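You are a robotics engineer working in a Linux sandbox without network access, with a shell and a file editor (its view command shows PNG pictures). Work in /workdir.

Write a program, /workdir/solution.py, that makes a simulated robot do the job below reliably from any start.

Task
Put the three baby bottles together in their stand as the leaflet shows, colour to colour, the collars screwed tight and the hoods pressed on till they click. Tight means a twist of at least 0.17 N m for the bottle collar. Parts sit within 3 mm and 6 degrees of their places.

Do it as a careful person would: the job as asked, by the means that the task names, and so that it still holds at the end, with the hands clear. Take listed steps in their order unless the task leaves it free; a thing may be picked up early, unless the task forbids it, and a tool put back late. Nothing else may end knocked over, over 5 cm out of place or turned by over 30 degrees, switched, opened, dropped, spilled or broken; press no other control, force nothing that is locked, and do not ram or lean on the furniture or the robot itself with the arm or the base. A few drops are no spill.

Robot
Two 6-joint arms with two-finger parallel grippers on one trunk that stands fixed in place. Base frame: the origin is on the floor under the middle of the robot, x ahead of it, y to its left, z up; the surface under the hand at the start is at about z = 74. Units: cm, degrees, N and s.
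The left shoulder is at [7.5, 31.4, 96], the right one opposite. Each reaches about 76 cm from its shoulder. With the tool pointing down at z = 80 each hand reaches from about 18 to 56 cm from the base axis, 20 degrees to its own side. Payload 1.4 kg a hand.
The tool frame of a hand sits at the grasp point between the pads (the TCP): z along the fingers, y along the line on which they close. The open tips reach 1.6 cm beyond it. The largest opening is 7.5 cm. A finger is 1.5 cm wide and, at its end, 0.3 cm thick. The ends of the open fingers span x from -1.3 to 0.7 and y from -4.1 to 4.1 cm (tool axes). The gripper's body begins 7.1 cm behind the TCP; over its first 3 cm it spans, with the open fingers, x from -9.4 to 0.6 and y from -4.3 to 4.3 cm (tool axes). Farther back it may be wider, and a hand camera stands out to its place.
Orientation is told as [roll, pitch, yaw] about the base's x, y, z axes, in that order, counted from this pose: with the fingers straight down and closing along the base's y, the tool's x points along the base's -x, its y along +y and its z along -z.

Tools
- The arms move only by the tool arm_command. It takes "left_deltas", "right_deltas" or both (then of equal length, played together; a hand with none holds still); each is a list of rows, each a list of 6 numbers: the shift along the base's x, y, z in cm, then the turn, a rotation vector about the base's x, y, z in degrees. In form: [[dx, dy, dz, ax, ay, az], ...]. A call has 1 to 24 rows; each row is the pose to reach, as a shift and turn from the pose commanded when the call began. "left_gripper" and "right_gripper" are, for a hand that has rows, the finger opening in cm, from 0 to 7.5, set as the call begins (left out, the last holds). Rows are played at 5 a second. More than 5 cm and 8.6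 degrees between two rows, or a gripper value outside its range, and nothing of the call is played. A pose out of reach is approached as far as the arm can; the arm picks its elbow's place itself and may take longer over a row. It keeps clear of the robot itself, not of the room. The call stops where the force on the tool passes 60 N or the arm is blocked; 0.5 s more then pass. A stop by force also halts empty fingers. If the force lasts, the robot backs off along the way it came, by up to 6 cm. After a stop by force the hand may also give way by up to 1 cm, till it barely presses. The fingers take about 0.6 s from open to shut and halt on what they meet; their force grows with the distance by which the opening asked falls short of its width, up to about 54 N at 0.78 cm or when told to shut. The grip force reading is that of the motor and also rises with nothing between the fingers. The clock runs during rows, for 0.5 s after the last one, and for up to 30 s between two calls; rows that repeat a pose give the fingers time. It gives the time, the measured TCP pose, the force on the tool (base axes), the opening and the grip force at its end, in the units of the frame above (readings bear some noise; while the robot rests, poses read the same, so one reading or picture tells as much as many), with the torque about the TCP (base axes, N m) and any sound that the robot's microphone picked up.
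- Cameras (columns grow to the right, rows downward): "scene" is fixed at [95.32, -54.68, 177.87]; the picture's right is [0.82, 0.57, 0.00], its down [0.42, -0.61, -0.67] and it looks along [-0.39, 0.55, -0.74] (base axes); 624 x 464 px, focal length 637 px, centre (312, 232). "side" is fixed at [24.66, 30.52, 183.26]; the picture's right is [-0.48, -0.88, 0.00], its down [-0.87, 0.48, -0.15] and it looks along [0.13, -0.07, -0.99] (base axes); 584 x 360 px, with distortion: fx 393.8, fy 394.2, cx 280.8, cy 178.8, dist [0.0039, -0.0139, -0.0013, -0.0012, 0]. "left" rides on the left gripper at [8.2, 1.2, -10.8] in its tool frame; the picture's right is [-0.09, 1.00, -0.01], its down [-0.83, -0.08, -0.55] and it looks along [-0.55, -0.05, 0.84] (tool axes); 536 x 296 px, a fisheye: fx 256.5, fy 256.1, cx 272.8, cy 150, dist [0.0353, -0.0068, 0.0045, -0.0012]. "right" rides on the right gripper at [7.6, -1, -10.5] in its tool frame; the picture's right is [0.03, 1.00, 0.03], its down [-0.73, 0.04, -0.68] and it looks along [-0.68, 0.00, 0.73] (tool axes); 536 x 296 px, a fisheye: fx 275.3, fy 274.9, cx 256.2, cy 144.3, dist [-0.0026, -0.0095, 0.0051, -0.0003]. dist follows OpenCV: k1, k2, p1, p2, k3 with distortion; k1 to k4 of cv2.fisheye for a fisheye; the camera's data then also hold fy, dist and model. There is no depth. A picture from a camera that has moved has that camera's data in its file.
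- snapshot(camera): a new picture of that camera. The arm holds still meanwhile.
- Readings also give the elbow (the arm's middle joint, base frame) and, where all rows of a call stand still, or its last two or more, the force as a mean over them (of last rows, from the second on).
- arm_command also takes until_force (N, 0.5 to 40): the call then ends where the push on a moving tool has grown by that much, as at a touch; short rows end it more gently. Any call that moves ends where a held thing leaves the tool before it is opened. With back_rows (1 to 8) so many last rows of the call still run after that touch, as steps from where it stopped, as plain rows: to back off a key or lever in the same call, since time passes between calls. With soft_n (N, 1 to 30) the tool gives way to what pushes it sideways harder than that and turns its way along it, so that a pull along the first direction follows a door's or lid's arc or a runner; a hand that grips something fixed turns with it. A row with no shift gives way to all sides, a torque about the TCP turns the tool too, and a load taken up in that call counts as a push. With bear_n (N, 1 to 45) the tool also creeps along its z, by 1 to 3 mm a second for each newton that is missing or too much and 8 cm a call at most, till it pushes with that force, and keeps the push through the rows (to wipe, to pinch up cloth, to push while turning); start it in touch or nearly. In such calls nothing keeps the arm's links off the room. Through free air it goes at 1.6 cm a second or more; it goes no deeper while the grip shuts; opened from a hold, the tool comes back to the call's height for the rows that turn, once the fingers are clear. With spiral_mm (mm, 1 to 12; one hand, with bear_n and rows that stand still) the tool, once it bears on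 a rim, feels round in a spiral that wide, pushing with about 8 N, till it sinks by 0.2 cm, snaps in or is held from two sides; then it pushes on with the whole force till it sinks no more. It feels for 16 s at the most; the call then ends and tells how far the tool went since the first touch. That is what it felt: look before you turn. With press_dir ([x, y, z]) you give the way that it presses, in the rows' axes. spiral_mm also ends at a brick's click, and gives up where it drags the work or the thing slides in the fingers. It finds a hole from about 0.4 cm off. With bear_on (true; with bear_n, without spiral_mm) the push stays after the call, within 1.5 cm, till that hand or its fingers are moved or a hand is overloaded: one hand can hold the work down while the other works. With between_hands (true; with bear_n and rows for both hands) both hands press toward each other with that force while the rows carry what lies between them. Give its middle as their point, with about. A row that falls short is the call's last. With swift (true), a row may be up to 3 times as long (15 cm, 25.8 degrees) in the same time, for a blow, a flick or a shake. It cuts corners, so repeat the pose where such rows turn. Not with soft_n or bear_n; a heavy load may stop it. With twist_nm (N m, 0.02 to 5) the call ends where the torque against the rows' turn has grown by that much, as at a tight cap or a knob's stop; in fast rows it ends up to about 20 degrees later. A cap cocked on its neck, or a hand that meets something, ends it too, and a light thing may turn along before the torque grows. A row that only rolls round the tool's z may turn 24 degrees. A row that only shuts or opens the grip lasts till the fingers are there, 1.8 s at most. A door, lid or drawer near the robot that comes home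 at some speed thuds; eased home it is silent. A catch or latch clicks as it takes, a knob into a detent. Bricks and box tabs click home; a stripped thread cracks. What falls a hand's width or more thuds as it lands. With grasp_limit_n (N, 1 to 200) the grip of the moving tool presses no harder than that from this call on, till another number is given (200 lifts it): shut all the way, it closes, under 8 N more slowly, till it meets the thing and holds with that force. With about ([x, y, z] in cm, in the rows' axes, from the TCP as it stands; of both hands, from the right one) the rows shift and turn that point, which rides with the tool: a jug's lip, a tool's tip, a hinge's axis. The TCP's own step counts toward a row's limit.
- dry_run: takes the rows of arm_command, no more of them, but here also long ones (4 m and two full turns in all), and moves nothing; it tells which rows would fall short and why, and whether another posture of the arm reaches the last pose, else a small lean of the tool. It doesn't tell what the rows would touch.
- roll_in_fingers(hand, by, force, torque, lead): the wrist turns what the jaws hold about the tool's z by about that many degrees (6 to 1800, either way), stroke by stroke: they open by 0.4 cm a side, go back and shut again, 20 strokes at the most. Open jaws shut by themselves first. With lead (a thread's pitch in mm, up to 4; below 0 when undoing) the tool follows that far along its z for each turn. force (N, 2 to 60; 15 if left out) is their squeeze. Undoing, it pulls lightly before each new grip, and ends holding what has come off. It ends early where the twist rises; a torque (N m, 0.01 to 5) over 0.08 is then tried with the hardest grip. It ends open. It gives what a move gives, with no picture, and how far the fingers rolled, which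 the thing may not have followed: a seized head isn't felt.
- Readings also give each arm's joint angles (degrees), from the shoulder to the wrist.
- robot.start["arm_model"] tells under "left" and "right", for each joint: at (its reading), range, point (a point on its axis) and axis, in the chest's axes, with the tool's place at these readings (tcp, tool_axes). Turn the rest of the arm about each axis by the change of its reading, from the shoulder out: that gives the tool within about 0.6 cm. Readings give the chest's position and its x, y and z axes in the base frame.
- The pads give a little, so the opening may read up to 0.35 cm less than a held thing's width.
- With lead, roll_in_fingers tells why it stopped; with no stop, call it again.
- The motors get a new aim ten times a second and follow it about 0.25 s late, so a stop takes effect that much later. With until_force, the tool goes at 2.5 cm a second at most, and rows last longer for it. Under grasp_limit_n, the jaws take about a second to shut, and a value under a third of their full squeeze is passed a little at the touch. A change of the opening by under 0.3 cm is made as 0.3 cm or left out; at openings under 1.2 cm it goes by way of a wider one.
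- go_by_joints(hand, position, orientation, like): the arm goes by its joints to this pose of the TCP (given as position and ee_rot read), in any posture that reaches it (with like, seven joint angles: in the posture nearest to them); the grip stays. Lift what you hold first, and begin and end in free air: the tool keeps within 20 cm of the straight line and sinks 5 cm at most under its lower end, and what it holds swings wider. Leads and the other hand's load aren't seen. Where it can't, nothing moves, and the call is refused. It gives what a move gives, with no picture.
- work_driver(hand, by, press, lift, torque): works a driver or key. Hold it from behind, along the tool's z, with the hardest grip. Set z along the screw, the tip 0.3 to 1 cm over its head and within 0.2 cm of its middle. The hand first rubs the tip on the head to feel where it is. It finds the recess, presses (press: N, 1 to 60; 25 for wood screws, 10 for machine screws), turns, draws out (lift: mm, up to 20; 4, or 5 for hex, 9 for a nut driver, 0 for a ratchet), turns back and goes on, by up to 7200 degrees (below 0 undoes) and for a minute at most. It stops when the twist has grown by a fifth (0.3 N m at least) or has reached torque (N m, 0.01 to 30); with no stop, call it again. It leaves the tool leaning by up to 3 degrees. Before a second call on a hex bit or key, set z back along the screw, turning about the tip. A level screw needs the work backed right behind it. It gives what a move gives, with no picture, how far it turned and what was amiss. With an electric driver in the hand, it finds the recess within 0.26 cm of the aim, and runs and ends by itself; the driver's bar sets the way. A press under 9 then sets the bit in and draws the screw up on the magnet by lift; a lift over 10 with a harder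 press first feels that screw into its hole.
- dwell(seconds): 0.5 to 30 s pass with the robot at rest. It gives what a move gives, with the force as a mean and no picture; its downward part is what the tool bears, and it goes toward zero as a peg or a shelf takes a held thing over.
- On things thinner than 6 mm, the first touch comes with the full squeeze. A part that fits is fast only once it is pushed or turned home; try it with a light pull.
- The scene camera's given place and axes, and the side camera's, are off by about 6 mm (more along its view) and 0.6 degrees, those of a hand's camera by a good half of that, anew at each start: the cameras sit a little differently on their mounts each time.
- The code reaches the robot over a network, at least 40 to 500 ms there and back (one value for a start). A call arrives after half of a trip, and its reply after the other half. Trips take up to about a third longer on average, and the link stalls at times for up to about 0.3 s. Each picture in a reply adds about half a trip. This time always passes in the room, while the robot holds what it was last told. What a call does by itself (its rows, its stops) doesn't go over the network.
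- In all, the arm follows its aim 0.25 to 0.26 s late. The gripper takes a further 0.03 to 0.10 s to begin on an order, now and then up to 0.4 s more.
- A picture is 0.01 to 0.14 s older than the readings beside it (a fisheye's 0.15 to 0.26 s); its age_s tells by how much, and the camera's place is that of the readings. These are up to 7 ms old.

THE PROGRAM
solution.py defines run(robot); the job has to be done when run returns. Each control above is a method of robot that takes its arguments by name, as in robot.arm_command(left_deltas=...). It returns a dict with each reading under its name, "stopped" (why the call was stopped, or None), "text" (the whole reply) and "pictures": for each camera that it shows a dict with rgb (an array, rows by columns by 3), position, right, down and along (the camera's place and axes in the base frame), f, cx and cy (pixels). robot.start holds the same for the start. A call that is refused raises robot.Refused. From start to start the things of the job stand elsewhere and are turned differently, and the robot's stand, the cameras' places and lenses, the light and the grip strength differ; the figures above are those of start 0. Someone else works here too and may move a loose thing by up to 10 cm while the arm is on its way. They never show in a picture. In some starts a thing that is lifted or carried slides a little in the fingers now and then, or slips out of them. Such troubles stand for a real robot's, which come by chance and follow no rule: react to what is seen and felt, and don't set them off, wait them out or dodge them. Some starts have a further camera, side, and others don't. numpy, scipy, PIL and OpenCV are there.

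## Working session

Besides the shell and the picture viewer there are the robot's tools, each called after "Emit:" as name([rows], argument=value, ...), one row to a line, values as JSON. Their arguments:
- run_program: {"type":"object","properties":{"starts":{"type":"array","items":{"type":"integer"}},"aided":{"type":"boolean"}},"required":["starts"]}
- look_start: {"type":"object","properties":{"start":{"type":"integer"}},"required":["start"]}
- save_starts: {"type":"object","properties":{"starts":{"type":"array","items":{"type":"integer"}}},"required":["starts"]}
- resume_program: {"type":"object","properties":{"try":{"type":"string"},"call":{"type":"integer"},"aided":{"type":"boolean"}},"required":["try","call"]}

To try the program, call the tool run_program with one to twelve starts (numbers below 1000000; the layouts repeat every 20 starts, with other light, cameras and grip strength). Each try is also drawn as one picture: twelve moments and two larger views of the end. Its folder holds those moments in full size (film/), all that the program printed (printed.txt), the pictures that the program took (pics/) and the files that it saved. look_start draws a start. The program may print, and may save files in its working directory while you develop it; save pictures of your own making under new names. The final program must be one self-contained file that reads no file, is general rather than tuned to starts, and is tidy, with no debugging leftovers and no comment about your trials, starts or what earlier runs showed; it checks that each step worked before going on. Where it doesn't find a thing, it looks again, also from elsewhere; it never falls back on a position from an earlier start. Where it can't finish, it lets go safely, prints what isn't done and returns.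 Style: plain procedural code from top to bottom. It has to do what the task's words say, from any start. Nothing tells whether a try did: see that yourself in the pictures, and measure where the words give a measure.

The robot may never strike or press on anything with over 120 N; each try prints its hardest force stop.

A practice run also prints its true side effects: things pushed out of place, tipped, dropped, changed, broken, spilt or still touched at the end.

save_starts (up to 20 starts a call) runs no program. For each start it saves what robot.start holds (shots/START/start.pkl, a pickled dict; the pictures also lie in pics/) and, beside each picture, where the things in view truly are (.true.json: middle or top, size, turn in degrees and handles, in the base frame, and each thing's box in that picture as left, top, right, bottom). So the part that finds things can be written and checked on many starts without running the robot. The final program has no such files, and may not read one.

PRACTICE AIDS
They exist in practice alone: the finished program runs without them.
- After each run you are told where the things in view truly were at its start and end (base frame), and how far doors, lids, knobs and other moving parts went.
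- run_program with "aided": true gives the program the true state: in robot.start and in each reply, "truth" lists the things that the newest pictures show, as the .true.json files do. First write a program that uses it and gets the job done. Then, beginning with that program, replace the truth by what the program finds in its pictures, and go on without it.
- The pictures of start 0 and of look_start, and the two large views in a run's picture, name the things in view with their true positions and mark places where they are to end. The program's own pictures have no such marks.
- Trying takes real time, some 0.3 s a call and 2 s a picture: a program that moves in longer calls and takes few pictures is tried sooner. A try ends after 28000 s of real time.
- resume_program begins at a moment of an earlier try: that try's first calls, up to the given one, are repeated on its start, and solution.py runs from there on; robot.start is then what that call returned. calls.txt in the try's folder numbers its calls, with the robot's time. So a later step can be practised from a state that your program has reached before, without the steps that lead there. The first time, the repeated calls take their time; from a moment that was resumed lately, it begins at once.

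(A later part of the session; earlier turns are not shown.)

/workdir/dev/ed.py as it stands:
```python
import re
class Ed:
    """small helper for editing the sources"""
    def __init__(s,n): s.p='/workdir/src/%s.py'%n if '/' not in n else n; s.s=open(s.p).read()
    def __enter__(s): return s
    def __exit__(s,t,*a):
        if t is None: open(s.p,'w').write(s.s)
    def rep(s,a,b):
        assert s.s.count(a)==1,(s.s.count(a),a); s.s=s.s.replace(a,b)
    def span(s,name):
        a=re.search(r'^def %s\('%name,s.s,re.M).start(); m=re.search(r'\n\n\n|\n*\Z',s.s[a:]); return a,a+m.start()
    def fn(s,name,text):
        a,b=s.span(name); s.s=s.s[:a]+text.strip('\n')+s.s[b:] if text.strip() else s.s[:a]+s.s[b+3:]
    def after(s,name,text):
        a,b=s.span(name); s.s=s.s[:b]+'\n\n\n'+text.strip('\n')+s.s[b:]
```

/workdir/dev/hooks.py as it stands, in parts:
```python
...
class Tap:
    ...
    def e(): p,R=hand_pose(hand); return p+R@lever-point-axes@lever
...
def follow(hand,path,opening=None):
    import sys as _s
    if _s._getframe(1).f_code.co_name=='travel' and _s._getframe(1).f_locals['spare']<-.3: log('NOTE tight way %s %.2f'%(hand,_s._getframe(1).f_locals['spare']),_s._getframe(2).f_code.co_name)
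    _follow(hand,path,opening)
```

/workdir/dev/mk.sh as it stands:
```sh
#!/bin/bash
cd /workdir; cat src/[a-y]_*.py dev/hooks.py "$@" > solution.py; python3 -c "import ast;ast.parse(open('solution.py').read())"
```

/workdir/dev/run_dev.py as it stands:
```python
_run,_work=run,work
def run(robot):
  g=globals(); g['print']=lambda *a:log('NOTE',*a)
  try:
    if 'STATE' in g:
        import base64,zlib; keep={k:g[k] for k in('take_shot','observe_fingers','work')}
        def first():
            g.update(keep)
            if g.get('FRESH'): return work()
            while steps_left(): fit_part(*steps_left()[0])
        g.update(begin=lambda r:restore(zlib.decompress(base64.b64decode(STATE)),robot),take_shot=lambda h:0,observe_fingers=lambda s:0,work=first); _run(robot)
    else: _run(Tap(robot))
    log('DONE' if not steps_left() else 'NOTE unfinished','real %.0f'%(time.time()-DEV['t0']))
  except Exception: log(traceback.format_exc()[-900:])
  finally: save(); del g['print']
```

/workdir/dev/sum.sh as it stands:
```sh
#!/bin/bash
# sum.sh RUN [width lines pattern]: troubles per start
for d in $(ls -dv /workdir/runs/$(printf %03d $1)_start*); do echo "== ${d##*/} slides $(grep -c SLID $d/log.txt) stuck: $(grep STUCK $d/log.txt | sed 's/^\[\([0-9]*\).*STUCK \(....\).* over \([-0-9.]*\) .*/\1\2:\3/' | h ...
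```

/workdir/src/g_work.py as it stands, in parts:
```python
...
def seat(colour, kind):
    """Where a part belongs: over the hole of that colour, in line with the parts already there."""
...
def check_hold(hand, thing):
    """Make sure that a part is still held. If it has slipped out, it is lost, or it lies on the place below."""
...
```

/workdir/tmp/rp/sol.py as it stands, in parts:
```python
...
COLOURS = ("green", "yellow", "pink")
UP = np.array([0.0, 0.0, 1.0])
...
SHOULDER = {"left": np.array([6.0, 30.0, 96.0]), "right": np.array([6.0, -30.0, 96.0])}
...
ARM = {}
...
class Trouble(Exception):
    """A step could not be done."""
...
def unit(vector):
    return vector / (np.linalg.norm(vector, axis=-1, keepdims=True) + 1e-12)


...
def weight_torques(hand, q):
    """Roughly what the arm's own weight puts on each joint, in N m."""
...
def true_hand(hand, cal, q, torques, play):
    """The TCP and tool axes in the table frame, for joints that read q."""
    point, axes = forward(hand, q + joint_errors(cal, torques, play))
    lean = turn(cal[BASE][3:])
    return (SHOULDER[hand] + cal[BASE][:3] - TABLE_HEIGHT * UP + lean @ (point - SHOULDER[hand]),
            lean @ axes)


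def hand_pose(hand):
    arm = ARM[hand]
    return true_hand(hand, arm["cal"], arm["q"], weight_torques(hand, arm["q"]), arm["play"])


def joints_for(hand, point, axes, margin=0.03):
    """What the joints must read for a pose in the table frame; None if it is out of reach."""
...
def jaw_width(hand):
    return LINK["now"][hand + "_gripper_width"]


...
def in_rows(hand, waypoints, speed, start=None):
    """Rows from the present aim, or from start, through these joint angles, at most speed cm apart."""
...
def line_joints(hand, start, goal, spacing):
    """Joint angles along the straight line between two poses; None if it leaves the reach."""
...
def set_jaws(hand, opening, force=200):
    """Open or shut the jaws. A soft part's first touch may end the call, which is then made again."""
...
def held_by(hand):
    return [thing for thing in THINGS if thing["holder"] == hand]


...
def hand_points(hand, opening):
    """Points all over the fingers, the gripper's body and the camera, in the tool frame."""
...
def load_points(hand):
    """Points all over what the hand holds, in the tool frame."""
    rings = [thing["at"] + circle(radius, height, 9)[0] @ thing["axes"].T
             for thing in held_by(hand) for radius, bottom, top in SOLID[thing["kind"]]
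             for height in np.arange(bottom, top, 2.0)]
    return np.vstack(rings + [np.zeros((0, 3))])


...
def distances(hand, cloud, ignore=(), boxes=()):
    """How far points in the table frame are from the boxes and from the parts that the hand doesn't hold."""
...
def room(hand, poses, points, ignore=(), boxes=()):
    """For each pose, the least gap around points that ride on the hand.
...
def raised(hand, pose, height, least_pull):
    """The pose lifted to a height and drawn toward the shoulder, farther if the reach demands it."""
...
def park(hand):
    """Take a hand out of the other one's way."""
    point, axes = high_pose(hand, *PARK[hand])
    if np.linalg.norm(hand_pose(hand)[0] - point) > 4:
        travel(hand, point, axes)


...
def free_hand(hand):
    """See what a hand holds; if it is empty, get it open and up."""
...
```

```bash
cd /workdir && export OMP_NUM_THREADS=1; grep -A14 "fit_part hood pink" tmp/fake/log7.txt | cut -c1-200 | head -20; cat > tmp/dbg.py <<'EOF'
_tr=travel
def travel(hand,point,axes,opening=None):
    try: return _tr(hand,point,axes,opening)
    except Trouble:
        st=hand_pose(hand); g=(point,axes); arm=ARM[hand]; pts=np.vstack([hand_points(hand,jaw_width(hand)),load_points(hand)])
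        builtins.print('from',st[0],np.degrees(arm['q']),'to',point,np.degrees(joints_for(hand,*g)),[seat(c,'bottle') for c in COLOURS])
        for sw,pull,h in ((0,0,0),(0,0,17),(0,0,23),(0,0,29),(0,10,26)):
            first,last=raised(hand,st,h,pull),raised(hand,g,h,pull)
            up,down=line_joints(hand,st,first,3.),line_joints(hand,last,g,3.); over=joints_for(hand,*last)
            if down is None or over is None: builtins.print('none'); continue
            u=up; up=up or [arm['q']]; path=up+in_rows(hand,[np.r_[over[0],up[-1][1:]]]*sw+[over],4.,up[-1])+down
            poses=[true_hand(hand,arm['cal'],q,weight_torques(hand,q),0.) for q in [arm['q']]+in_rows(hand,path,1.5,arm['q'])]
            gaps=room(hand,poses,pts); P=poses[gaps.argmin()]; c=P[0]+pts@P[1].T; d=distances(hand,c); k=d.argmin()
            builtins.print(sw,pull,h,u is None,first[0],'%.2f'%gaps.min(),P[0],'pt',pts[k],'at',c[k],gaps[[0,-1]])
        raise
EOF
bash dev/mk.sh tmp/dbg.py dev/run_dev.py; python3 dev/fake.py 7 | cut -c1-250 | head -12
```

```text
[437 795] fit_part hood pink real 15 cpu 167
[437 795]  pick left phoo -1.22 0.59 
[439 799]   take_hold left phoo -1.22 0.59 
[442 804]    -> phoo at [57.6  6.1  0. ] tilt 0.0 err [-0.   -0.   -0.08] truetilt 0 inhand [1.18 0.   2.71] 34.0 left tcp [57.41  6.6   2.9 ] F [0.4, 0.2, 0.2] M [0, 0, 0.6] w 4.52 g 0.1
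[443 805]   -> phoo at [57.58  6.08  5.  ] tilt 0.0 err [-0.02 -0.02  4.92] truetilt 0 inhand [1.18 0.   2.71] 34.0
[443 805]  lower phoo pink 
[443 805]   TROUBLE the left hand has no clear way phoo at [57.58  6.08  5.  ] tilt 0.0 err [-0.02 -0.02  4.92] truetilt 0 inhand [1.18 0.   2.71] 34.0
[443 805] NOTE Trying again: the left hand has no clear way.
[443 805] fit_part hood pink real 18 cpu 169
[443 805]  lower phoo pink 
[443 805]   TROUBLE the left hand has no clear way phoo at [57.58  6.08  5.  ] tilt 0.0 err [-0.02 -0.02  4.92] truetilt 0 inhand [1.18 0.   2.71] 34.0
[443 805] NOTE Trying again: the left hand has no clear way.
[443 805] fit_part hood pink real 19 cpu 170
[443 805]  lower phoo pink 
[443 805]   NOTE tight way left -0.82 arrive
[449 816]   went_down phoo pink 
[452 818]    -> phoo at [46.44 10.98 13.25] tilt 0.4 err [-11.14   4.87  13.17] truetilt 0 inhand [1.18 0.   2.71] 34.0 over 0.30 off [-0.04  0.07]
[452 818]   -> phoo at [46.44 10.98 13.25] tilt 0.4 err [-11.14   4.87  13.17] truetilt 0 inhand [1.18 0.   2.71] 34.0 seat [46.49 10.92 12.95] left tcp [45.93 10.93 16.15] F [0.4, 0.2, 0.2] M [0, 0, 
[453 820]  check_seated phoo pink 
[454 822]   -> phoo at [46.49 10.92 12.95] tilt 0.0 err [-11.11   4.82  12.87] truetilt 0
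from [57.4   6.58  7.9 ] [-20.26  60.01  53.01  43.03 -25.6  -44.22] to [46.05 10.61 21.05] [-32.39  29.59  74.96  60.7   30.78  63.2 ] [array([50.31, 27.48,  0.78]), array([48.4 , 19.2 ,  0.78]), array([46.49, 10.92,  0.78])]
0 0 0 False [57.4   6.58  7.9 ] -1.09 [54.57  7.26 10.13] pt [10.22  2.98 -9.53] at [48.53 19.6  14.04] [1.28 1.61]
0 0 17 False [57.4   6.58 17.  ] 0.08 [48.45  8.8  19.6 ] pt [1.99 2.1  2.16] at [47.27 10.95 16.95] [1.28 1.61]
0 0 23 False [53.76  8.24 23.  ] -0.04 [55.57  7.41 15.45] pt [10.22 -0.42 -9.53] at [50.43 20.22 17.65] [1.28 1.61]
0 0 29 False [50.12  9.9  29.  ] -0.31 [55.13  7.61 14.5 ] pt [10.22 -0.42 -9.53] at [49.99 20.42 16.7 ] [1.28 1.61]
0 10 26 False [48.3  10.73 26.  ] -0.54 [54.16  8.05 14.38] pt [10.22 -0.42 -9.53] at [49.02 20.86 16.57] [1.28 1.61]
from [57.4   6.58  7.9 ] [-20.26  60.01  53.01  43.03 -25.6  -44.22] to [46.05 10.61 21.05] [-32.39  29.59  74.96  60.7   30.78  63.2 ] [array([50.31, 27.48,  0.78]), array([48.4 , 19.2 ,  0.78]), array([46.49, 10.92,  0.78])]
0 0 0 False [57.4   6.58  7.9 ] -1.09 [54.57  7.26 10.13] pt [10.22  2.98 -9.53] at [48.53 19.6  14.04] [1.28 1.61]
0 0 17 False [57.4   6.58 17.  ] 0.08 [48.45  8.8  19.6 ] pt [1.99 2.1  2.16] at [47.27 10.95 16.95] [1.28 1.61]
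0 0 23 False [53.76  8.24 23.  ] -0.04 [55.57  7.41 15.45] pt [10.22 -0.42 -9.53] at [50.43 20.22 17.65] [1.28 1.61]
0 0 29 False [50.12  9.9  29.  ] -0.31 [55.13  7.61 14.5 ] pt [10.22 -0.42 -9.53] at [49.99 20.42 16.7 ] [1.28 1.61]
0 10 26 False [48.3  10.73 26.  ] -0.54 [54.16  8.05 14.38] pt [10.22 -0.42 -9.53] at [49.02 20.86 16.57] [1.28 1.61]
```

```bash
cd /workdir && export OMP_NUM_THREADS=1; cat > tmp/e36c.py <<'EOF'
import sys; sys.path.insert(0,'/workdir/dev')
from ed import Ed
with Ed('c_move') as e:
    e.fn('rise','''def climb(hand, pose, height, spacing, pull=0):
    """Joint angles from a pose on, straight up by height and toward the shoulder by pull, and by more where the reach ends."""
    point, axes = pose
    inward, more, path = unit((SHOULDER[hand] - point) * [1, 1, 0]), 0, []
    for share in np.linspace(0, 1, 1 + int(np.ceil(np.hypot(height, pull) / spacing))):
        for trial in np.arange(more, more + 6, 0.4):
            q = joints_for(hand, point + share * height * UP + (share * pull + trial) * inward, axes, 0.01)
            if q is not None:
                more = trial
                path.append(q)
                break
    return path


def rise(hand, height):
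    follow(hand, climb(hand, hand_pose(hand), height, 1.5)[1:])
''')
with Ed('f_plan') as e:
    e.fn('raised','')
    e.rep('''    ways = []
''','''    if joints_for(hand, point, axes) is None:
        raise Trouble("the %s hand cannot reach a pose" % hand)
    ways = []
''')
    e.rep('''        first, last = raised(hand, start, height, pull), raised(hand, goal, height, pull)
        up, down = line_joints(hand, start, first, 3.0), line_joints(hand, last, goal, 3.0)
        over = joints_for(hand, *last)
        if down is None or over is None:
            continue
        up = up or [arm["q"]]
        path = up + in_rows(hand, [np.r_[over[0], up[-1][1:]], over] if swivel_first else [over], 4.0, up[-1]) + down
''','''        up, down = (climb(hand, end, max(0, height - end[0][2]), 3.0, pull) for end in (start, goal))
        up = up[1:] or [arm["q"]]
        across = [np.r_[down[-1][0], up[-1][1:]], down[-1]] if swivel_first else down[-1:]
        path = up + in_rows(hand, across, 4.0, up[-1]) + down[-2::-1]
''')
with Ed('h_job') as e:
    e.fn('free_hand','''def free_hand(hand):
    """See what a hand holds; if it is empty, get it open and up."""
    point, axes = hand_pose(hand)
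    if held_by(hand):
        check_hold(hand, held_by(hand)[0])
    elif point[2] < 21:
        set_jaws(hand, ARM[hand]["open"])
        if axes[2, 2] < -0.4:
            rise(hand, 22 - point[2])
        park(hand)
''')
EOF
python3 tmp/e36c.py; grep -n "raised(" src/*.py; bash dev/mk.sh dev/run_dev.py; (python3 dev/fake.py 0 1 2 3 4 5 6 7 9 10 11 12 13 14 15 16 17 18 19 28 | grep -v Lgbot | cut -c1-250)
```

```text
    [] [473 851] DONE real 17
    [] [466 836] DONE real 23
    [] [511 911] DONE real 25
    ['[199 361]   NOTE tight way right -0.38 tighten', '[307 551]   NOTE tight way right -0.37 tighten'] [486 872] DONE real 23
    [] [484 869] DONE real 19
    [] [497 898] DONE real 25
    [] [507 893] DONE real 17
    [] [464 829] DONE real 15
    [] [481 862] DONE real 23
    ['[224 408]   NOTE tight way right -0.44 park', '[320 573]   NOTE tight way right -0.44 park'] [496 888] DONE real 25
    [] [490 864] DONE real 15
    [] [495 889] DONE real 22
    [] [491 876] DONE real 17
    [] [495 886] DONE real 16
    [] [516 915] DONE real 18
    [] [490 872] DONE real 18
    [] [504 899] DONE real 24
    [] [487 877] DONE real 16
    [] [504 889] DONE real 17
    [] [483 860] DONE real 16
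```

Emit:
run_program(starts=[66,67,80,81,82,83,84,85,86,87,91,94], aided=true)

```text
start 66: the program ran to its end; ended at 1310 s after 917 calls; force stops 0; side effects: none; picture: runs/036_start66/film.png
truly, at the start (base frame, cm): bottle stand middle [47.7, 21.3, 75.2], turned -129.0 degrees; vented baby bottle middle [31.7, 62.1, 79.6], turned -59.0 degrees; vent tube middle [53.9, 52.7, 79.9], turned -24.0 degrees; latex teat middle [56.6, -2.6, 75.4], turned -65.0 degrees; vented baby bottle middle [35.3, 30.9, 79.6], turned -72.0 degrees; vent tube middle [46.6, 41.9, 79.9], turned -157.0 degrees; latex teat middle [31.4, 0.1, 75.4], turned -81.0 degrees; vented baby bottle middle [30.0, 48.9, 79.6], turned -81.0 degrees; vent tube middle [50.3, 47.3, 79.9], turned -79.0 degrees; latex teat middle [49.3, -3.4, 75.4], turned -116.0 degrees; bottle collar middle [42.6, -8.8, 74.5], turned -79.0 degrees; bottle hood middle [51.1, -18.5, 75.9], turned -123.0 degrees; bottle collar middle [38.7, -0.4, 74.5], turned -88.0 degrees; bottle hood middle [34.5, -6.8, 75.9], turned -108.0 degrees; bottle collar middle [42.1, -21.0, 74.5], turned -44.0 degrees; bottle hood middle [33.9, -17.8, 75.9], turned -82.0 degrees
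truly, at the end (base frame, cm): bottle stand middle [47.7, 21.3, 75.2], turned -129.0 degrees; vented baby bottle middle [53.0, 28.0, 80.4], turned -37.0 degrees; vent tube middle [53.0, 28.1, 82.9], turned 6.0 degrees; latex teat middle [42.2, 14.7, 88.6], turned 67.0 degrees; vented baby bottle middle [47.6, 21.3, 80.4], turned -126.0 degrees; vent tube middle [47.6, 21.3, 82.9], turned 149.0 degrees; latex teat middle [53.0, 28.1, 88.6], turned 19.0 degrees; vented baby bottle middle [42.3, 14.7, 80.4], turned -75.0 degrees; vent tube middle [42.2, 14.7, 82.9], turned -42.0 degrees; latex teat middle [47.6, 21.3, 88.6], turned -117.0 degrees; bottle collar middle [53.0, 28.0, 86.1], turned -175.0 degrees; bottle hood middle [53.0, 28.0, 88.8], turned -52.0 degrees; bottle collar middle [47.6, 21.3, 86.1], turned 20.0 degrees; bottle hood middle [47.6, 21.3, 88.8], turned -83.0 degrees; bottle collar middle [42.3, 14.7, 86.1], turned -101.0 degrees; bottle hood middle [42.3, 14.7, 88.8], turned -46.0 degrees

start 67: the program ran to its end; ended at 1133 s after 899 calls; force stops 0; side effects: none; picture: runs/036_start67/film.png
truly, at the start (base frame, cm): bottle stand middle [48.4, 19.2, 75.0], turned -103.0 degrees; vented baby bottle middle [31.3, 35.3, 79.4], turned -99.0 degrees; vent tube middle [54.2, 59.1, 79.8], turned 159.0 degrees; latex teat middle [26.3, 6.2, 75.2], turned -95.0 degrees; vented baby bottle middle [32.1, 46.7, 79.4], turned -99.0 degrees; vent tube middle [49.3, 47.1, 79.8], turned 91.0 degrees; latex teat middle [26.7, -9.3, 75.2], turned -50.0 degrees; vented baby bottle middle [30.0, 61.6, 79.4], turned -43.0 degrees; vent tube middle [51.7, 53.1, 79.8], turned -176.0 degrees; latex teat middle [26.4, -14.8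, 75.2], turned -99.0 degrees; bottle collar middle [39.5, -21.2, 74.4], turned -95.0 degrees; bottle hood middle [40.0, -2.7, 75.8], turned -91.0 degrees; bottle collar middle [37.3, 6.2, 74.4], turned -120.0 degrees; bottle hood middle [55.7, -7.4, 75.8], turned -89.0 degrees; bottle collar middle [39.1, -10.7, 74.4], turned -92.0 degrees; bottle hood middle [57.6, 6.1, 75.8], turned -58.0 degrees
truly, at the end (base frame, cm): bottle stand middle [48.4, 19.2, 75.0], turned -103.0 degrees; vented baby bottle middle [50.1, 27.5, 80.2], turned -90.0 degrees; vent tube middle [50.1, 27.5, 82.8], turned 152.0 degrees; latex teat middle [50.1, 27.5, 88.4], turned -3.0 degrees; vented baby bottle middle [48.3, 19.3, 80.2], turned -166.0 degrees; vent tube middle [48.2, 19.4, 82.8], turned 37.0 degrees; latex teat middle [48.2, 19.4, 88.4], turned -25.0 degrees; vented baby bottle middle [46.4, 10.9, 80.2], turned -150.0 degrees; vent tube middle [46.4, 10.8, 82.8], turned 90.0 degrees; latex teat middle [46.3, 10.9, 88.4], turned -102.0 degrees; bottle collar middle [50.1, 27.5, 86.0], turned 160.0 degrees; bottle hood middle [50.1, 27.5, 88.7], turned -49.0 degrees; bottle collar middle [48.3, 19.3, 86.0], turned 7.0 degrees; bottle hood middle [48.3, 19.3, 88.7], turned -66.0 degrees; bottle collar middle [46.4, 10.9, 86.0], turned 74.0 degrees; bottle hood middle [46.4, 10.9, 88.7], turned -14.0 degrees

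start 80: the program ran to its end; ended at 1454 s after 860 calls; force stops 0; side effects: none; picture: runs/036_start80/film.png
truly, at the start (base frame, cm): bottle stand middle [43.0, 29.2, 75.7], turned -83.0 degrees; vented baby bottle middle [31.9, 44.2, 80.1], turned -93.0 degrees; vent tube middle [40.9, 52.7, 80.4], turned 99.0 degrees; latex teat middle [55.7, -3.7, 75.9], turned -58.0 degrees; vented baby bottle middle [29.1, 54.9, 80.1], turned -68.0 degrees; vent tube middle [41.1, 59.2, 80.4], turned 161.0 degrees; latex teat middle [33.0, -2.4, 75.9], turned -85.0 degrees; vented baby bottle middle [25.9, 64.5, 80.1], turned -68.0 degrees; vent tube middle [41.3, 65.7, 80.4], turned -18.0 degrees; latex teat middle [50.0, 6.3, 75.9], turned -71.0 degrees; bottle collar middle [41.1, 8.1, 75.0], turned -64.0 degrees; bottle hood middle [58.0, -12.2, 76.4], turned -104.0 degrees; bottle collar middle [44.9, -4.2, 75.0], turned -93.0 degrees; bottle hood middle [49.3, -16.9, 76.4], turned -123.0 degrees; bottle collar middle [39.3, -14.4, 75.0], turned -68.0 degrees; bottle hood middle [33.0, 5.9, 76.4], turned -90.0 degrees
truly, at the end (base frame, cm): bottle stand middle [43.0, 29.2, 75.7], turned -83.0 degrees; vented baby bottle middle [41.9, 37.5, 80.9], turned -94.0 degrees; vent tube middle [41.8, 37.5, 83.4], turned 87.0 degrees; latex teat middle [43.8, 20.9, 89.1], turned -15.0 degrees; vented baby bottle middle [42.9, 29.3, 80.9], turned -146.0 degrees; vent tube middle [42.8, 29.2, 83.4], turned 76.0 degrees; latex teat middle [41.8, 37.5, 89.1], turned -21.0 degrees; vented baby bottle middle [43.8, 20.9, 80.9], turned -109.0 degrees; vent tube middle [43.8, 20.9, 83.4], turned -56.0 degrees; latex teat middle [42.8, 29.3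, 89.1], turned -88.0 degrees; bottle collar middle [41.9, 37.5, 86.7], turned 170.0 degrees; bottle hood middle [41.9, 37.5, 89.4], turned -34.0 degrees; bottle collar middle [42.9, 29.3, 86.7], turned 84.0 degrees; bottle hood middle [42.9, 29.3, 89.4], turned -76.0 degrees; bottle collar middle [43.8, 20.9, 86.7], turned 174.0 degrees; bottle hood middle [43.8, 20.9, 89.4], turned -62.0 degrees

start 81: the program ran to its end; ended at 1342 s after 905 calls; force stops 0; side effects: none; picture: runs/036_start81/film.png
truly, at the start (base frame, cm): bottle stand middle [45.0, 19.5, 76.0], turned -111.0 degrees; vented baby bottle middle [35.1, 65.5, 80.4], turned -113.0 degrees; vent tube middle [46.3, 48.8, 80.8], turned 125.0 degrees; latex teat middle [29.0, 9.8, 76.2], turned -63.0 degrees; vented baby bottle middle [28.7, 44.3, 80.4], turned -109.0 degrees; vent tube middle [45.7, 61.8, 80.8], turned 73.0 degrees; latex teat middle [31.1, -8.3, 76.2], turned -75.0 degrees; vented baby bottle middle [31.0, 52.0, 80.4], turned -75.0 degrees; vent tube middle [46.0, 55.3, 80.8], turned 52.0 degrees; latex teat middle [32.4, -13.7, 76.2], turned -65.0 degrees; bottle collar middle [41.3, -9.3, 75.4], turned -134.0 degrees; bottle hood middle [50.0, 2.7, 76.8], turned -58.0 degrees; bottle collar middle [36.6, -17.4, 75.4], turned -102.0 degrees; bottle hood middle [57.2, -2.2, 76.8], turned -78.0 degrees; bottle collar middle [41.7, -0.7, 75.4], turned -76.0 degrees; bottle hood middle [50.6, -7.4, 76.8], turned -84.0 degrees
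truly, at the end (base frame, cm): bottle stand middle [44.6, 19.7, 76.0], turned -111.0 degrees; vented baby bottle middle [47.5, 27.6, 81.2], turned -144.0 degrees; vent tube middle [47.5, 27.6, 83.8], turned 121.0 degrees; latex teat middle [47.5, 27.6, 89.4], turned 2.0 degrees; vented baby bottle middle [44.5, 19.6, 81.2], turned -172.0 degrees; vent tube middle [44.4, 19.6, 83.8], turned 33.0 degrees; latex teat middle [44.3, 19.6, 89.4], turned -21.0 degrees; vented baby bottle middle [41.4, 11.8, 81.2], turned -131.0 degrees; vent tube middle [41.4, 11.8, 83.8], turned 7.0 degrees; latex teat middle [41.4, 11.9, 89.4], turned -17.0 degrees; bottle collar middle [47.5, 27.6, 87.0], turned 114.0 degrees; bottle hood middle [47.5, 27.6, 89.7], turned -45.0 degrees; bottle collar middle [44.5, 19.6, 87.0], turned 131.0 degrees; bottle hood middle [44.5, 19.6, 89.7], turned -47.0 degrees; bottle collar middle [41.4, 11.8, 87.0], turned 129.0 degrees; bottle hood middle [41.4, 11.8, 89.7], turned -72.0 degrees

start 82: the program ran to its end; ended at 1327 s after 877 calls; force stops 0; side effects: none; picture: runs/036_start82/film.png
truly, at the start (base frame, cm): bottle stand middle [44.4, 17.1, 75.0], turned -93.0 degrees; vented baby bottle middle [43.1, 51.1, 79.4], turned -141.0 degrees; vent tube middle [60.4, 44.5, 79.7], turned 140.0 degrees; latex teat middle [32.7, -5.5, 75.2], turned -101.0 degrees; vented baby bottle middle [46.5, 42.1, 79.4], turned -100.0 degrees; vent tube middle [57.9, 57.2, 79.7], turned -99.0 degrees; latex teat middle [36.3, -11.9, 75.2], turned -92.0 degrees; vented baby bottle middle [31.9, 29.2, 79.4], turned -94.0 degrees; vent tube middle [59.1, 50.9, 79.7], turned 144.0 degrees; latex teat middle [30.4,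 -18.3, 75.2], turned -74.0 degrees; bottle collar middle [44.8, -8.7, 74.3], turned -76.0 degrees; bottle hood middle [56.5, -5.1, 75.7], turned -107.0 degrees; bottle collar middle [45.8, -1.6, 74.3], turned -121.0 degrees; bottle hood middle [52.3, -21.5, 75.7], turned -86.0 degrees; bottle collar middle [41.2, -24.6, 74.3], turned -55.0 degrees; bottle hood middle [57.2, 7.0, 75.7], turned -92.0 degrees
truly, at the end (base frame, cm): bottle stand middle [44.4, 17.1, 75.0], turned -93.0 degrees; vented baby bottle middle [44.8, 25.6, 80.2], turned -158.0 degrees; vent tube middle [44.8, 25.6, 82.7], turned 134.0 degrees; latex teat middle [44.8, 25.6, 88.4], turned -44.0 degrees; vented baby bottle middle [44.3, 17.2, 80.2], turned -121.0 degrees; vent tube middle [44.4, 17.2, 82.7], turned -150.0 degrees; latex teat middle [44.3, 17.2, 88.4], turned -58.0 degrees; vented baby bottle middle [44.0, 8.8, 80.2], turned -173.0 degrees; vent tube middle [44.0, 8.8, 82.7], turned 51.0 degrees; latex teat middle [44.0, 8.8, 88.4], turned -80.0 degrees; bottle collar middle [44.8, 25.6, 85.9], turned 175.0 degrees; bottle hood middle [44.8, 25.6, 88.6], turned -77.0 degrees; bottle collar middle [44.3, 17.2, 85.9], turned 78.0 degrees; bottle hood middle [44.3, 17.2, 88.6], turned -20.0 degrees; bottle collar middle [44.0, 8.8, 85.9], turned 151.0 degrees; bottle hood middle [44.0, 8.8, 88.6], turned -127.0 degrees

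start 83: the program ran to its end; ended at 1439 s after 968 calls; force stops 0; side effects: none; picture: runs/036_start83/film.png
truly, at the start (base frame, cm): bottle stand middle [41.1, 20.5, 76.1], turned -100.0 degrees; vented baby bottle middle [35.4, 60.2, 80.5], turned -128.0 degrees; vent tube middle [46.2, 60.8, 80.8], turned -34.0 degrees; latex teat middle [30.0, 8.3, 76.3], turned -89.0 degrees; vented baby bottle middle [25.5, 32.8, 80.5], turned -102.0 degrees; vent tube middle [44.0, 54.7, 80.8], turned 63.0 degrees; latex teat middle [30.3, 2.3, 76.3], turned -123.0 degrees; vented baby bottle middle [22.1, 50.4, 80.5], turned -98.0 degrees; vent tube middle [41.7, 48.6, 80.8], turned -149.0 degrees; latex teat middle [31.4, -18.3, 76.3], turned -79.0 degrees; bottle collar middle [38.4, -1.4, 75.4], turned -105.0 degrees; bottle hood middle [52.7, -14.2, 76.8], turned -63.0 degrees; bottle collar middle [44.3, -19.5, 75.4], turned -65.0 degrees; bottle hood middle [59.4, 4.1, 76.8], turned -85.0 degrees; bottle collar middle [41.2, -8.2, 75.4], turned -90.0 degrees; bottle hood middle [55.5, -4.3, 76.8], turned -77.0 degrees
truly, at the end (base frame, cm): bottle stand middle [41.1, 20.5, 76.1], turned -100.0 degrees; vented baby bottle middle [42.6, 28.8, 81.3], turned -175.0 degrees; vent tube middle [56.8, 26.3, 75.6], turned -6.0 degrees; latex teat middle [30.0, 8.3, 76.3], turned -89.0 degrees; vented baby bottle middle [41.1, 20.4, 81.3], turned -155.0 degrees; vent tube middle [44.0, 54.7, 80.8], turned 63.0 degrees; latex teat middle [30.3, 2.3, 76.3], turned -123.0 degrees; vented baby bottle middle [39.7, 12.2, 81.3], turned 169.0 degrees; vent tube middle [41.7, 48.6, 80.8], turned -149.0 degrees; latex teat middle [31.4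, -18.3, 76.3], turned -79.0 degrees; bottle collar middle [38.4, -1.4, 75.4], turned -105.0 degrees; bottle hood middle [52.7, -14.2, 76.8], turned -63.0 degrees; bottle collar middle [44.3, -19.5, 75.4], turned -65.0 degrees; bottle hood middle [59.4, 4.1, 76.8], turned -85.0 degrees; bottle collar middle [41.2, -8.2, 75.4], turned -90.0 degrees; bottle hood middle [55.5, -4.3, 76.8], turned -77.0 degrees

start 84: the program ran to its end; ended at 1137 s after 877 calls; force stops 0; side effects: none; picture: runs/036_start84/film.png
truly, at the start (base frame, cm): bottle stand middle [45.9, 29.1, 76.1], turned -100.0 degrees; vented baby bottle middle [33.9, 59.2, 80.5], turned -103.0 degrees; vent tube middle [54.1, 50.0, 80.9], turned 22.0 degrees; latex teat middle [34.2, 16.6, 76.3], turned -125.0 degrees; vented baby bottle middle [29.8, 38.1, 80.5], turned -72.0 degrees; vent tube middle [49.8, 55.0, 80.9], turned 10.0 degrees; latex teat middle [32.9, 1.9, 76.3], turned -44.0 degrees; vented baby bottle middle [28.8, 54.0, 80.5], turned -58.0 degrees; vent tube middle [45.6, 59.9, 80.9], turned 132.0 degrees; latex teat middle [29.0, -5.3, 76.3], turned -58.0 degrees; bottle collar middle [43.4, -17.4, 75.5], turned -103.0 degrees; bottle hood middle [54.2, -16.8, 76.8], turned -85.0 degrees; bottle collar middle [43.6, -6.3, 75.5], turned -117.0 degrees; bottle hood middle [44.5, 3.0, 76.8], turned -68.0 degrees; bottle collar middle [38.3, -0.7, 75.5], turned -107.0 degrees; bottle hood middle [51.2, -3.0, 76.8], turned -90.0 degrees
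truly, at the end (base frame, cm): bottle stand middle [45.8, 29.2, 76.1], turned -99.0 degrees; vented baby bottle middle [47.2, 37.5, 81.3], turned -121.0 degrees; vent tube middle [47.1, 37.5, 83.9], turned 20.0 degrees; vented baby bottle middle [45.9, 29.3, 81.3], turned -130.0 degrees; vent tube middle [45.9, 29.3, 83.9], turned -45.0 degrees; latex teat middle [45.9, 29.3, 89.5], turned -14.0 degrees; vented baby bottle middle [44.7, 20.8, 81.3], turned -167.0 degrees; vent tube middle [44.7, 20.8, 83.9], turned 75.0 degrees; latex teat middle [44.7, 20.9, 89.5], turned -14.0 degrees; bottle collar middle [47.2, 37.5, 87.1], turned 179.0 degrees; bottle hood middle [47.2, 37.5, 89.8], turned 2.0 degrees; bottle collar middle [45.9, 29.3, 87.1], turned 96.0 degrees; bottle hood middle [45.9, 29.3, 89.8], turned -35.0 degrees; bottle collar middle [44.6, 20.8, 87.1], turned 16.0 degrees; bottle hood middle [44.6, 20.8, 89.8], turned -67.0 degrees; drying stand middle [49.7, 54.9, 79.4], turned -50.0 degrees

start 85: the program ran to its end; ended at 1151 s after 902 calls; force stops 0; side effects: none; picture: runs/036_start85/film.png
truly, at the start (base frame, cm): bottle stand middle [42.7, 12.9, 76.6], turned -99.0 degrees; vented baby bottle middle [36.3, 44.2, 81.0], turned -125.0 degrees; vent tube middle [49.9, 53.7, 81.3], turned -114.0 degrees; latex teat middle [29.6, 0.0, 76.8], turned -93.0 degrees; vented baby bottle middle [38.8, 55.6, 81.0], turned -76.0 degrees; vent tube middle [48.7, 47.3, 81.3], turned -27.0 degrees; latex teat middle [28.6, -6.9, 76.8], turned -118.0 degrees; vented baby bottle middle [36.3, 36.7, 81.0], turned -66.0 degrees; vent tube middle [47.5, 40.9, 81.3], turned -131.0 degrees; latex teat middle [28.9, -13.2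, 76.8], turned -85.0 degrees; bottle collar middle [37.2, -24.4, 75.9], turned -88.0 degrees; bottle hood middle [62.4, -16.6, 77.3], turned -111.0 degrees; bottle collar middle [32.0, 7.0, 75.9], turned -111.0 degrees; bottle hood middle [39.7, -9.0, 77.3], turned -108.0 degrees; bottle collar middle [36.6, -14.3, 75.9], turned -76.0 degrees; bottle hood middle [52.6, -10.9, 77.3], turned -103.0 degrees
truly, at the end (base frame, cm): bottle stand middle [42.7, 13.1, 76.6], turned -99.0 degrees; vented baby bottle middle [44.0, 21.5, 81.8], turned 167.0 degrees; vent tube middle [44.0, 21.5, 84.3], turned -157.0 degrees; latex teat middle [44.1, 21.4, 90.0], turned -68.0 degrees; vented baby bottle middle [42.6, 13.2, 81.8], turned -130.0 degrees; vent tube middle [42.6, 13.2, 84.3], turned -49.0 degrees; latex teat middle [42.5, 13.2, 90.0], turned -54.0 degrees; vented baby bottle middle [41.3, 4.8, 81.8], turned -102.0 degrees; vent tube middle [41.3, 4.7, 84.3], turned -157.0 degrees; latex teat middle [41.3, 4.8, 90.0], turned -38.0 degrees; bottle collar middle [44.0, 21.5, 87.6], turned 173.0 degrees; bottle hood middle [44.0, 21.5, 90.3], turned -38.0 degrees; bottle collar middle [42.6, 13.2, 87.6], turned 94.0 degrees; bottle hood middle [42.6, 13.2, 90.3], turned -85.0 degrees; bottle collar middle [41.3, 4.8, 87.6], turned -165.0 degrees; bottle hood middle [41.3, 4.8, 90.3], turned -99.0 degrees

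start 86: the program ran to its end; ended at 1166 s after 853 calls; force stops 0; side effects: none; picture: runs/036_start86/film.png
truly, at the start (base frame, cm): bottle stand middle [47.7, 21.3, 75.2], turned -129.0 degrees; vented baby bottle middle [31.7, 62.1, 79.6], turned -59.0 degrees; vent tube middle [53.9, 52.7, 79.9], turned -24.0 degrees; latex teat middle [56.6, -2.5, 75.4], turned -65.0 degrees; vented baby bottle middle [35.3, 30.9, 79.6], turned -72.0 degrees; vent tube middle [46.6, 41.9, 79.9], turned -157.0 degrees; latex teat middle [31.4, 0.1, 75.4], turned -81.0 degrees; vented baby bottle middle [30.0, 48.9, 79.6], turned -81.0 degrees; vent tube middle [50.2, 47.3, 79.9], turned -79.0 degrees; latex teat middle [49.3, -3.3, 75.4], turned -116.0 degrees; bottle collar middle [42.6, -8.8, 74.5], turned -79.0 degrees; bottle hood middle [51.1, -18.5, 75.9], turned -123.0 degrees; bottle collar middle [38.7, -0.4, 74.5], turned -88.0 degrees; bottle hood middle [34.5, -6.8, 75.9], turned -108.0 degrees; bottle collar middle [42.1, -21.0, 74.5], turned -44.0 degrees; bottle hood middle [33.9, -17.7, 75.9], turned -82.0 degrees
truly, at the end (base frame, cm): bottle stand middle [47.7, 21.4, 75.2], turned -129.0 degrees; vented baby bottle middle [52.9, 28.1, 80.4], turned -112.0 degrees; vent tube middle [53.0, 28.1, 82.9], turned -55.0 degrees; latex teat middle [42.3, 14.7, 88.6], turned 51.0 degrees; vented baby bottle middle [47.7, 21.4, 80.4], turned 35.0 degrees; vent tube middle [47.7, 21.4, 82.9], turned -120.0 degrees; latex teat middle [53.0, 28.1, 88.6], turned -40.0 degrees; vented baby bottle middle [42.4, 14.8, 80.4], turned -94.0 degrees; vent tube middle [42.3, 14.7, 82.9], turned -60.0 degrees; latex teat middle [47.7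, 21.4, 88.6], turned -30.0 degrees; bottle collar middle [52.9, 28.1, 86.1], turned 146.0 degrees; bottle hood middle [52.9, 28.1, 88.8], turned -50.0 degrees; bottle collar middle [47.7, 21.4, 86.1], turned 129.0 degrees; bottle hood middle [47.7, 21.4, 88.8], turned -54.0 degrees; bottle collar middle [42.4, 14.8, 86.1], turned -95.0 degrees; bottle hood middle [42.4, 14.8, 88.8], turned -45.0 degrees

start 87: the program ran to its end; ended at 1234 s after 960 calls; force stops 0; side effects: none; picture: runs/036_start87/film.png
truly, at the start (base frame, cm): bottle stand middle [48.4, 19.2, 75.0], turned -103.0 degrees; vented baby bottle middle [31.3, 35.3, 79.4], turned -99.0 degrees; vent tube middle [54.2, 59.2, 79.8], turned 159.0 degrees; latex teat middle [26.3, 6.2, 75.2], turned -95.0 degrees; vented baby bottle middle [32.1, 46.7, 79.4], turned -99.0 degrees; vent tube middle [49.2, 47.1, 79.8], turned 91.0 degrees; latex teat middle [26.7, -9.3, 75.2], turned -50.0 degrees; vented baby bottle middle [30.0, 61.6, 79.4], turned -43.0 degrees; vent tube middle [51.7, 53.2, 79.8], turned -176.0 degrees; latex teat middle [26.4, -14.8, 75.2], turned -99.0 degrees; bottle collar middle [39.5, -21.2, 74.4], turned -95.0 degrees; bottle hood middle [40.0, -2.7, 75.8], turned -91.0 degrees; bottle collar middle [37.3, 6.3, 74.4], turned -120.0 degrees; bottle hood middle [55.7, -7.4, 75.8], turned -89.0 degrees; bottle collar middle [39.1, -10.6, 74.4], turned -92.0 degrees; bottle hood middle [57.6, 6.1, 75.8], turned -58.0 degrees
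truly, at the end (base frame, cm): bottle stand middle [48.4, 19.2, 75.0], turned -103.0 degrees; vented baby bottle middle [50.2, 27.6, 80.2], turned -96.0 degrees; vent tube middle [50.2, 27.5, 82.8], turned 146.0 degrees; latex teat middle [50.2, 27.5, 88.4], turned -9.0 degrees; vented baby bottle middle [48.3, 19.2, 80.2], turned -103.0 degrees; vent tube middle [48.3, 19.1, 82.8], turned 107.0 degrees; latex teat middle [48.3, 19.2, 88.4], turned 49.0 degrees; vented baby bottle middle [46.4, 11.0, 80.2], turned -115.0 degrees; vent tube middle [46.4, 11.0, 82.8], turned 125.0 degrees; latex teat middle [46.4, 11.0, 88.4], turned -55.0 degrees; bottle collar middle [50.2, 27.6, 86.0], turned -171.0 degrees; bottle hood middle [50.2, 27.6, 88.7], turned -49.0 degrees; bottle collar middle [48.3, 19.2, 86.0], turned 137.0 degrees; bottle hood middle [48.3, 19.2, 88.7], turned -68.0 degrees; bottle collar middle [46.4, 11.0, 86.0], turned 107.0 degrees; bottle hood middle [46.4, 11.0, 88.7], turned -105.0 degrees

start 91: the program ran to its end; ended at 1294 s after 856 calls; force stops 0; side effects: none; picture: runs/036_start91/film.png
truly, at the start (base frame, cm): bottle stand middle [49.7, 20.5, 75.3], turned -80.0 degrees; vented baby bottle middle [41.0, 68.7, 79.7], turned -103.0 degrees; vent tube middle [54.8, 61.8, 80.1], turned -22.0 degrees; latex teat middle [32.4, -0.2, 75.5], turned -62.0 degrees; vented baby bottle middle [31.1, 35.8, 79.7], turned -83.0 degrees; vent tube middle [53.3, 48.9, 80.1], turned -76.0 degrees; latex teat middle [36.0, -11.3, 75.5], turned -101.0 degrees; vented baby bottle middle [35.0, 50.5, 79.7], turned -79.0 degrees; vent tube middle [54.0, 55.3, 80.1], turned 146.0 degrees; latex teat middle [42.4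, 2.4, 75.5], turned -113.0 degrees; bottle collar middle [45.0, -7.3, 74.7], turned -91.0 degrees; bottle hood middle [33.6, -22.2, 76.1], turned -93.0 degrees; bottle collar middle [42.7, -20.7, 74.7], turned -114.0 degrees; bottle hood middle [56.9, -5.1, 76.1], turned -67.0 degrees; bottle collar middle [32.6, 12.2, 74.7], turned -104.0 degrees; bottle hood middle [52.4, -12.1, 76.1], turned -89.0 degrees
truly, at the end (base frame, cm): bottle stand middle [49.7, 20.5, 75.3], turned -80.0 degrees; vented baby bottle middle [48.1, 28.9, 80.5], turned -133.0 degrees; vent tube middle [48.1, 28.9, 83.1], turned -35.0 degrees; latex teat middle [48.1, 28.9, 88.7], turned 11.0 degrees; vented baby bottle middle [49.6, 20.5, 80.5], turned -130.0 degrees; vent tube middle [49.7, 20.5, 83.1], turned -122.0 degrees; latex teat middle [50.9, 12.2, 88.7], turned -58.0 degrees; vented baby bottle middle [51.0, 12.2, 80.5], turned -151.0 degrees; vent tube middle [51.0, 12.2, 83.1], turned 98.0 degrees; latex teat middle [49.7, 20.5, 88.7], turned -101.0 degrees; bottle collar middle [48.1, 28.9, 86.3], turned 153.0 degrees; bottle hood middle [48.1, 28.9, 89.0], turned -32.0 degrees; bottle collar middle [49.6, 20.5, 86.3], turned 132.0 degrees; bottle hood middle [49.6, 20.5, 89.0], turned -44.0 degrees; bottle collar middle [51.0, 12.2, 86.3], turned 89.0 degrees; bottle hood middle [51.0, 12.2, 89.0], turned -39.0 degrees

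start 94: the program ran to its end; ended at 1233 s after 961 calls; force stops 0; side effects: none; picture: runs/036_start94/film.png
truly, at the start (base frame, cm): bottle stand middle [51.5, 17.5, 76.5], turned -144.0 degrees; vented baby bottle middle [35.7, 49.1, 80.9], turned -93.0 degrees; vent tube middle [53.2, 56.0, 81.2], turned 155.0 degrees; latex teat middle [27.3, -5.8, 76.7], turned -101.0 degrees; vented baby bottle middle [40.1, 59.6, 80.9], turned -142.0 degrees; vent tube middle [52.3, 43.0, 81.2], turned 7.0 degrees; latex teat middle [28.4, -15.0, 76.7], turned -64.0 degrees; vented baby bottle middle [33.3, 25.2, 80.9], turned -46.0 degrees; vent tube middle [52.7, 49.5, 81.2], turned -70.0 degrees; latex teat middle [50.7, -20.4, 76.7], turned -91.0 degrees; bottle collar middle [38.4, -19.8, 75.8], turned -79.0 degrees; bottle hood middle [60.6, -6.0, 77.2], turned -77.0 degrees; bottle collar middle [39.0, -4.7, 75.8], turned -81.0 degrees; bottle hood middle [48.8, -4.9, 77.2], turned -96.0 degrees; bottle collar middle [37.6, -12.0, 75.8], turned -69.0 degrees; bottle hood middle [31.1, -24.6, 77.2], turned -135.0 degrees
truly, at the end (base frame, cm): bottle stand middle [51.5, 17.5, 76.5], turned -144.0 degrees; vented baby bottle middle [58.5, 22.4, 81.7], turned -108.0 degrees; vent tube middle [58.5, 22.5, 84.2], turned 142.0 degrees; latex teat middle [58.5, 22.5, 89.9], turned -33.0 degrees; vented baby bottle middle [51.5, 17.5, 81.7], turned 176.0 degrees; vent tube middle [51.6, 17.5, 84.2], turned -34.0 degrees; latex teat middle [51.6, 17.5, 89.9], turned -37.0 degrees; vented baby bottle middle [44.6, 12.6, 81.7], turned 19.0 degrees; vent tube middle [44.6, 12.6, 84.2], turned -83.0 degrees; latex teat middle [44.6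, 12.7, 89.9], turned 1.0 degrees; bottle collar middle [58.5, 22.4, 87.5], turned 174.0 degrees; bottle hood middle [58.5, 22.4, 90.2], turned -22.0 degrees; bottle collar middle [51.5, 17.5, 87.5], turned 110.0 degrees; bottle hood middle [51.5, 17.5, 90.2], turned -72.0 degrees; bottle collar middle [44.6, 12.6, 87.5], turned 174.0 degrees; bottle hood middle [44.6, 12.6, 90.2], turned -94.0 degrees
```

```bash
cd /workdir && export OMP_NUM_THREADS=1 && bash dev/sum.sh 36 | head -150; wc -l src/*.py
```

```text
== 036_start66 slides 0 stuck: 
== 036_start67 slides 0 stuck: 
[317 365]    TROUBLE the green collar is not between the jaws gcol at [ 38.57 -20.86  -0.  ] tilt 0.3 err [-7.83 -4.55 -0.05] tt 0
== 036_start80 slides 1 stuck: 
[107 183]   TROUBLE stopped in row 5 (left hand): the held thing left the tool pbot at [24.88 65.05  6.11] tilt 0.6 err [-1.17  1.1   6.11] tt 0 inhan
== 036_start81 slides 0 stuck: 415gbot:1.40 
[374 557]   NOTE tight way right -0.40 tighten
[400 604]   NOTE tight way right -0.36 park
[580 854]   NOTE tight way right -0.44 tighten
[613 910]   NOTE tight way right -0.64 park
== 036_start82 slides 0 stuck: 
[406 596]   NOTE tight way right -0.32 park
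[521 789]   NOTE tight way right -0.42 park
[713 1079]   TROUBLE the green hood is not where it was ghoo at [56.74 -5.42 -0.01] tilt 0.4 err [ 5.72 -0.03  0.01] tt 0
== 036_start83 slides 0 stuck: 
[126 159]      !! arm_command ['heard: thud, thud', 'stopped in row 14 (left hand): the held thing left the tool']
[128 165]   TROUBLE stopped in row 14 (left hand): the held thing left the tool gven at [47.22 37.23 24.4 ] tilt 2.9 err [  5.37 -11.27  14.4 ] tt 0 i
[247 323]  TROUBLE the green vent cannot be found
[367 505]  TROUBLE the green vent cannot be found
[487 691]  TROUBLE the green vent cannot be found
== 036_start84 slides 0 stuck: 559ybot:1.46 
== 036_start85 slides 2 stuck: 581ybot:1.43 
[408 501]   NOTE tight way right -0.42 tighten
[430 538]   NOTE tight way right -0.80 park
[537 691]   NOTE tight way right -0.36 tighten
[558 726]   NOTE tight way right -0.99 park
[727 923]   NOTE tight way right -0.32 tighten
== 036_start86 slides 0 stuck: 831phoo:0.78 
== 036_start87 slides 0 stuck: 
[453 576]    TROUBLE the yellow collar is not between the jaws ycol at [35.78  6.52 -0.01] tilt 0.1 err [ 6.68 -0.78 -0.06] tt 0
== 036_start91 slides 0 stuck: 
== 036_start94 slides 0 stuck: 
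[53 91]   TROUBLE the stand does not show where it was gbot at [59.42 21.69  5.11] tilt 0.8 err [ 1.47 -0.15  0.31] tt 1 inhand [ 3.36 -0.04  8.12] 25
  135 src/a_head.py
  115 src/b_kin.py
  196 src/c_move.py
  473 src/d_see.py
  203 src/e_find.py
  208 src/f_plan.py
  519 src/g_work.py
  157 src/h_job.py
 2006 total
```

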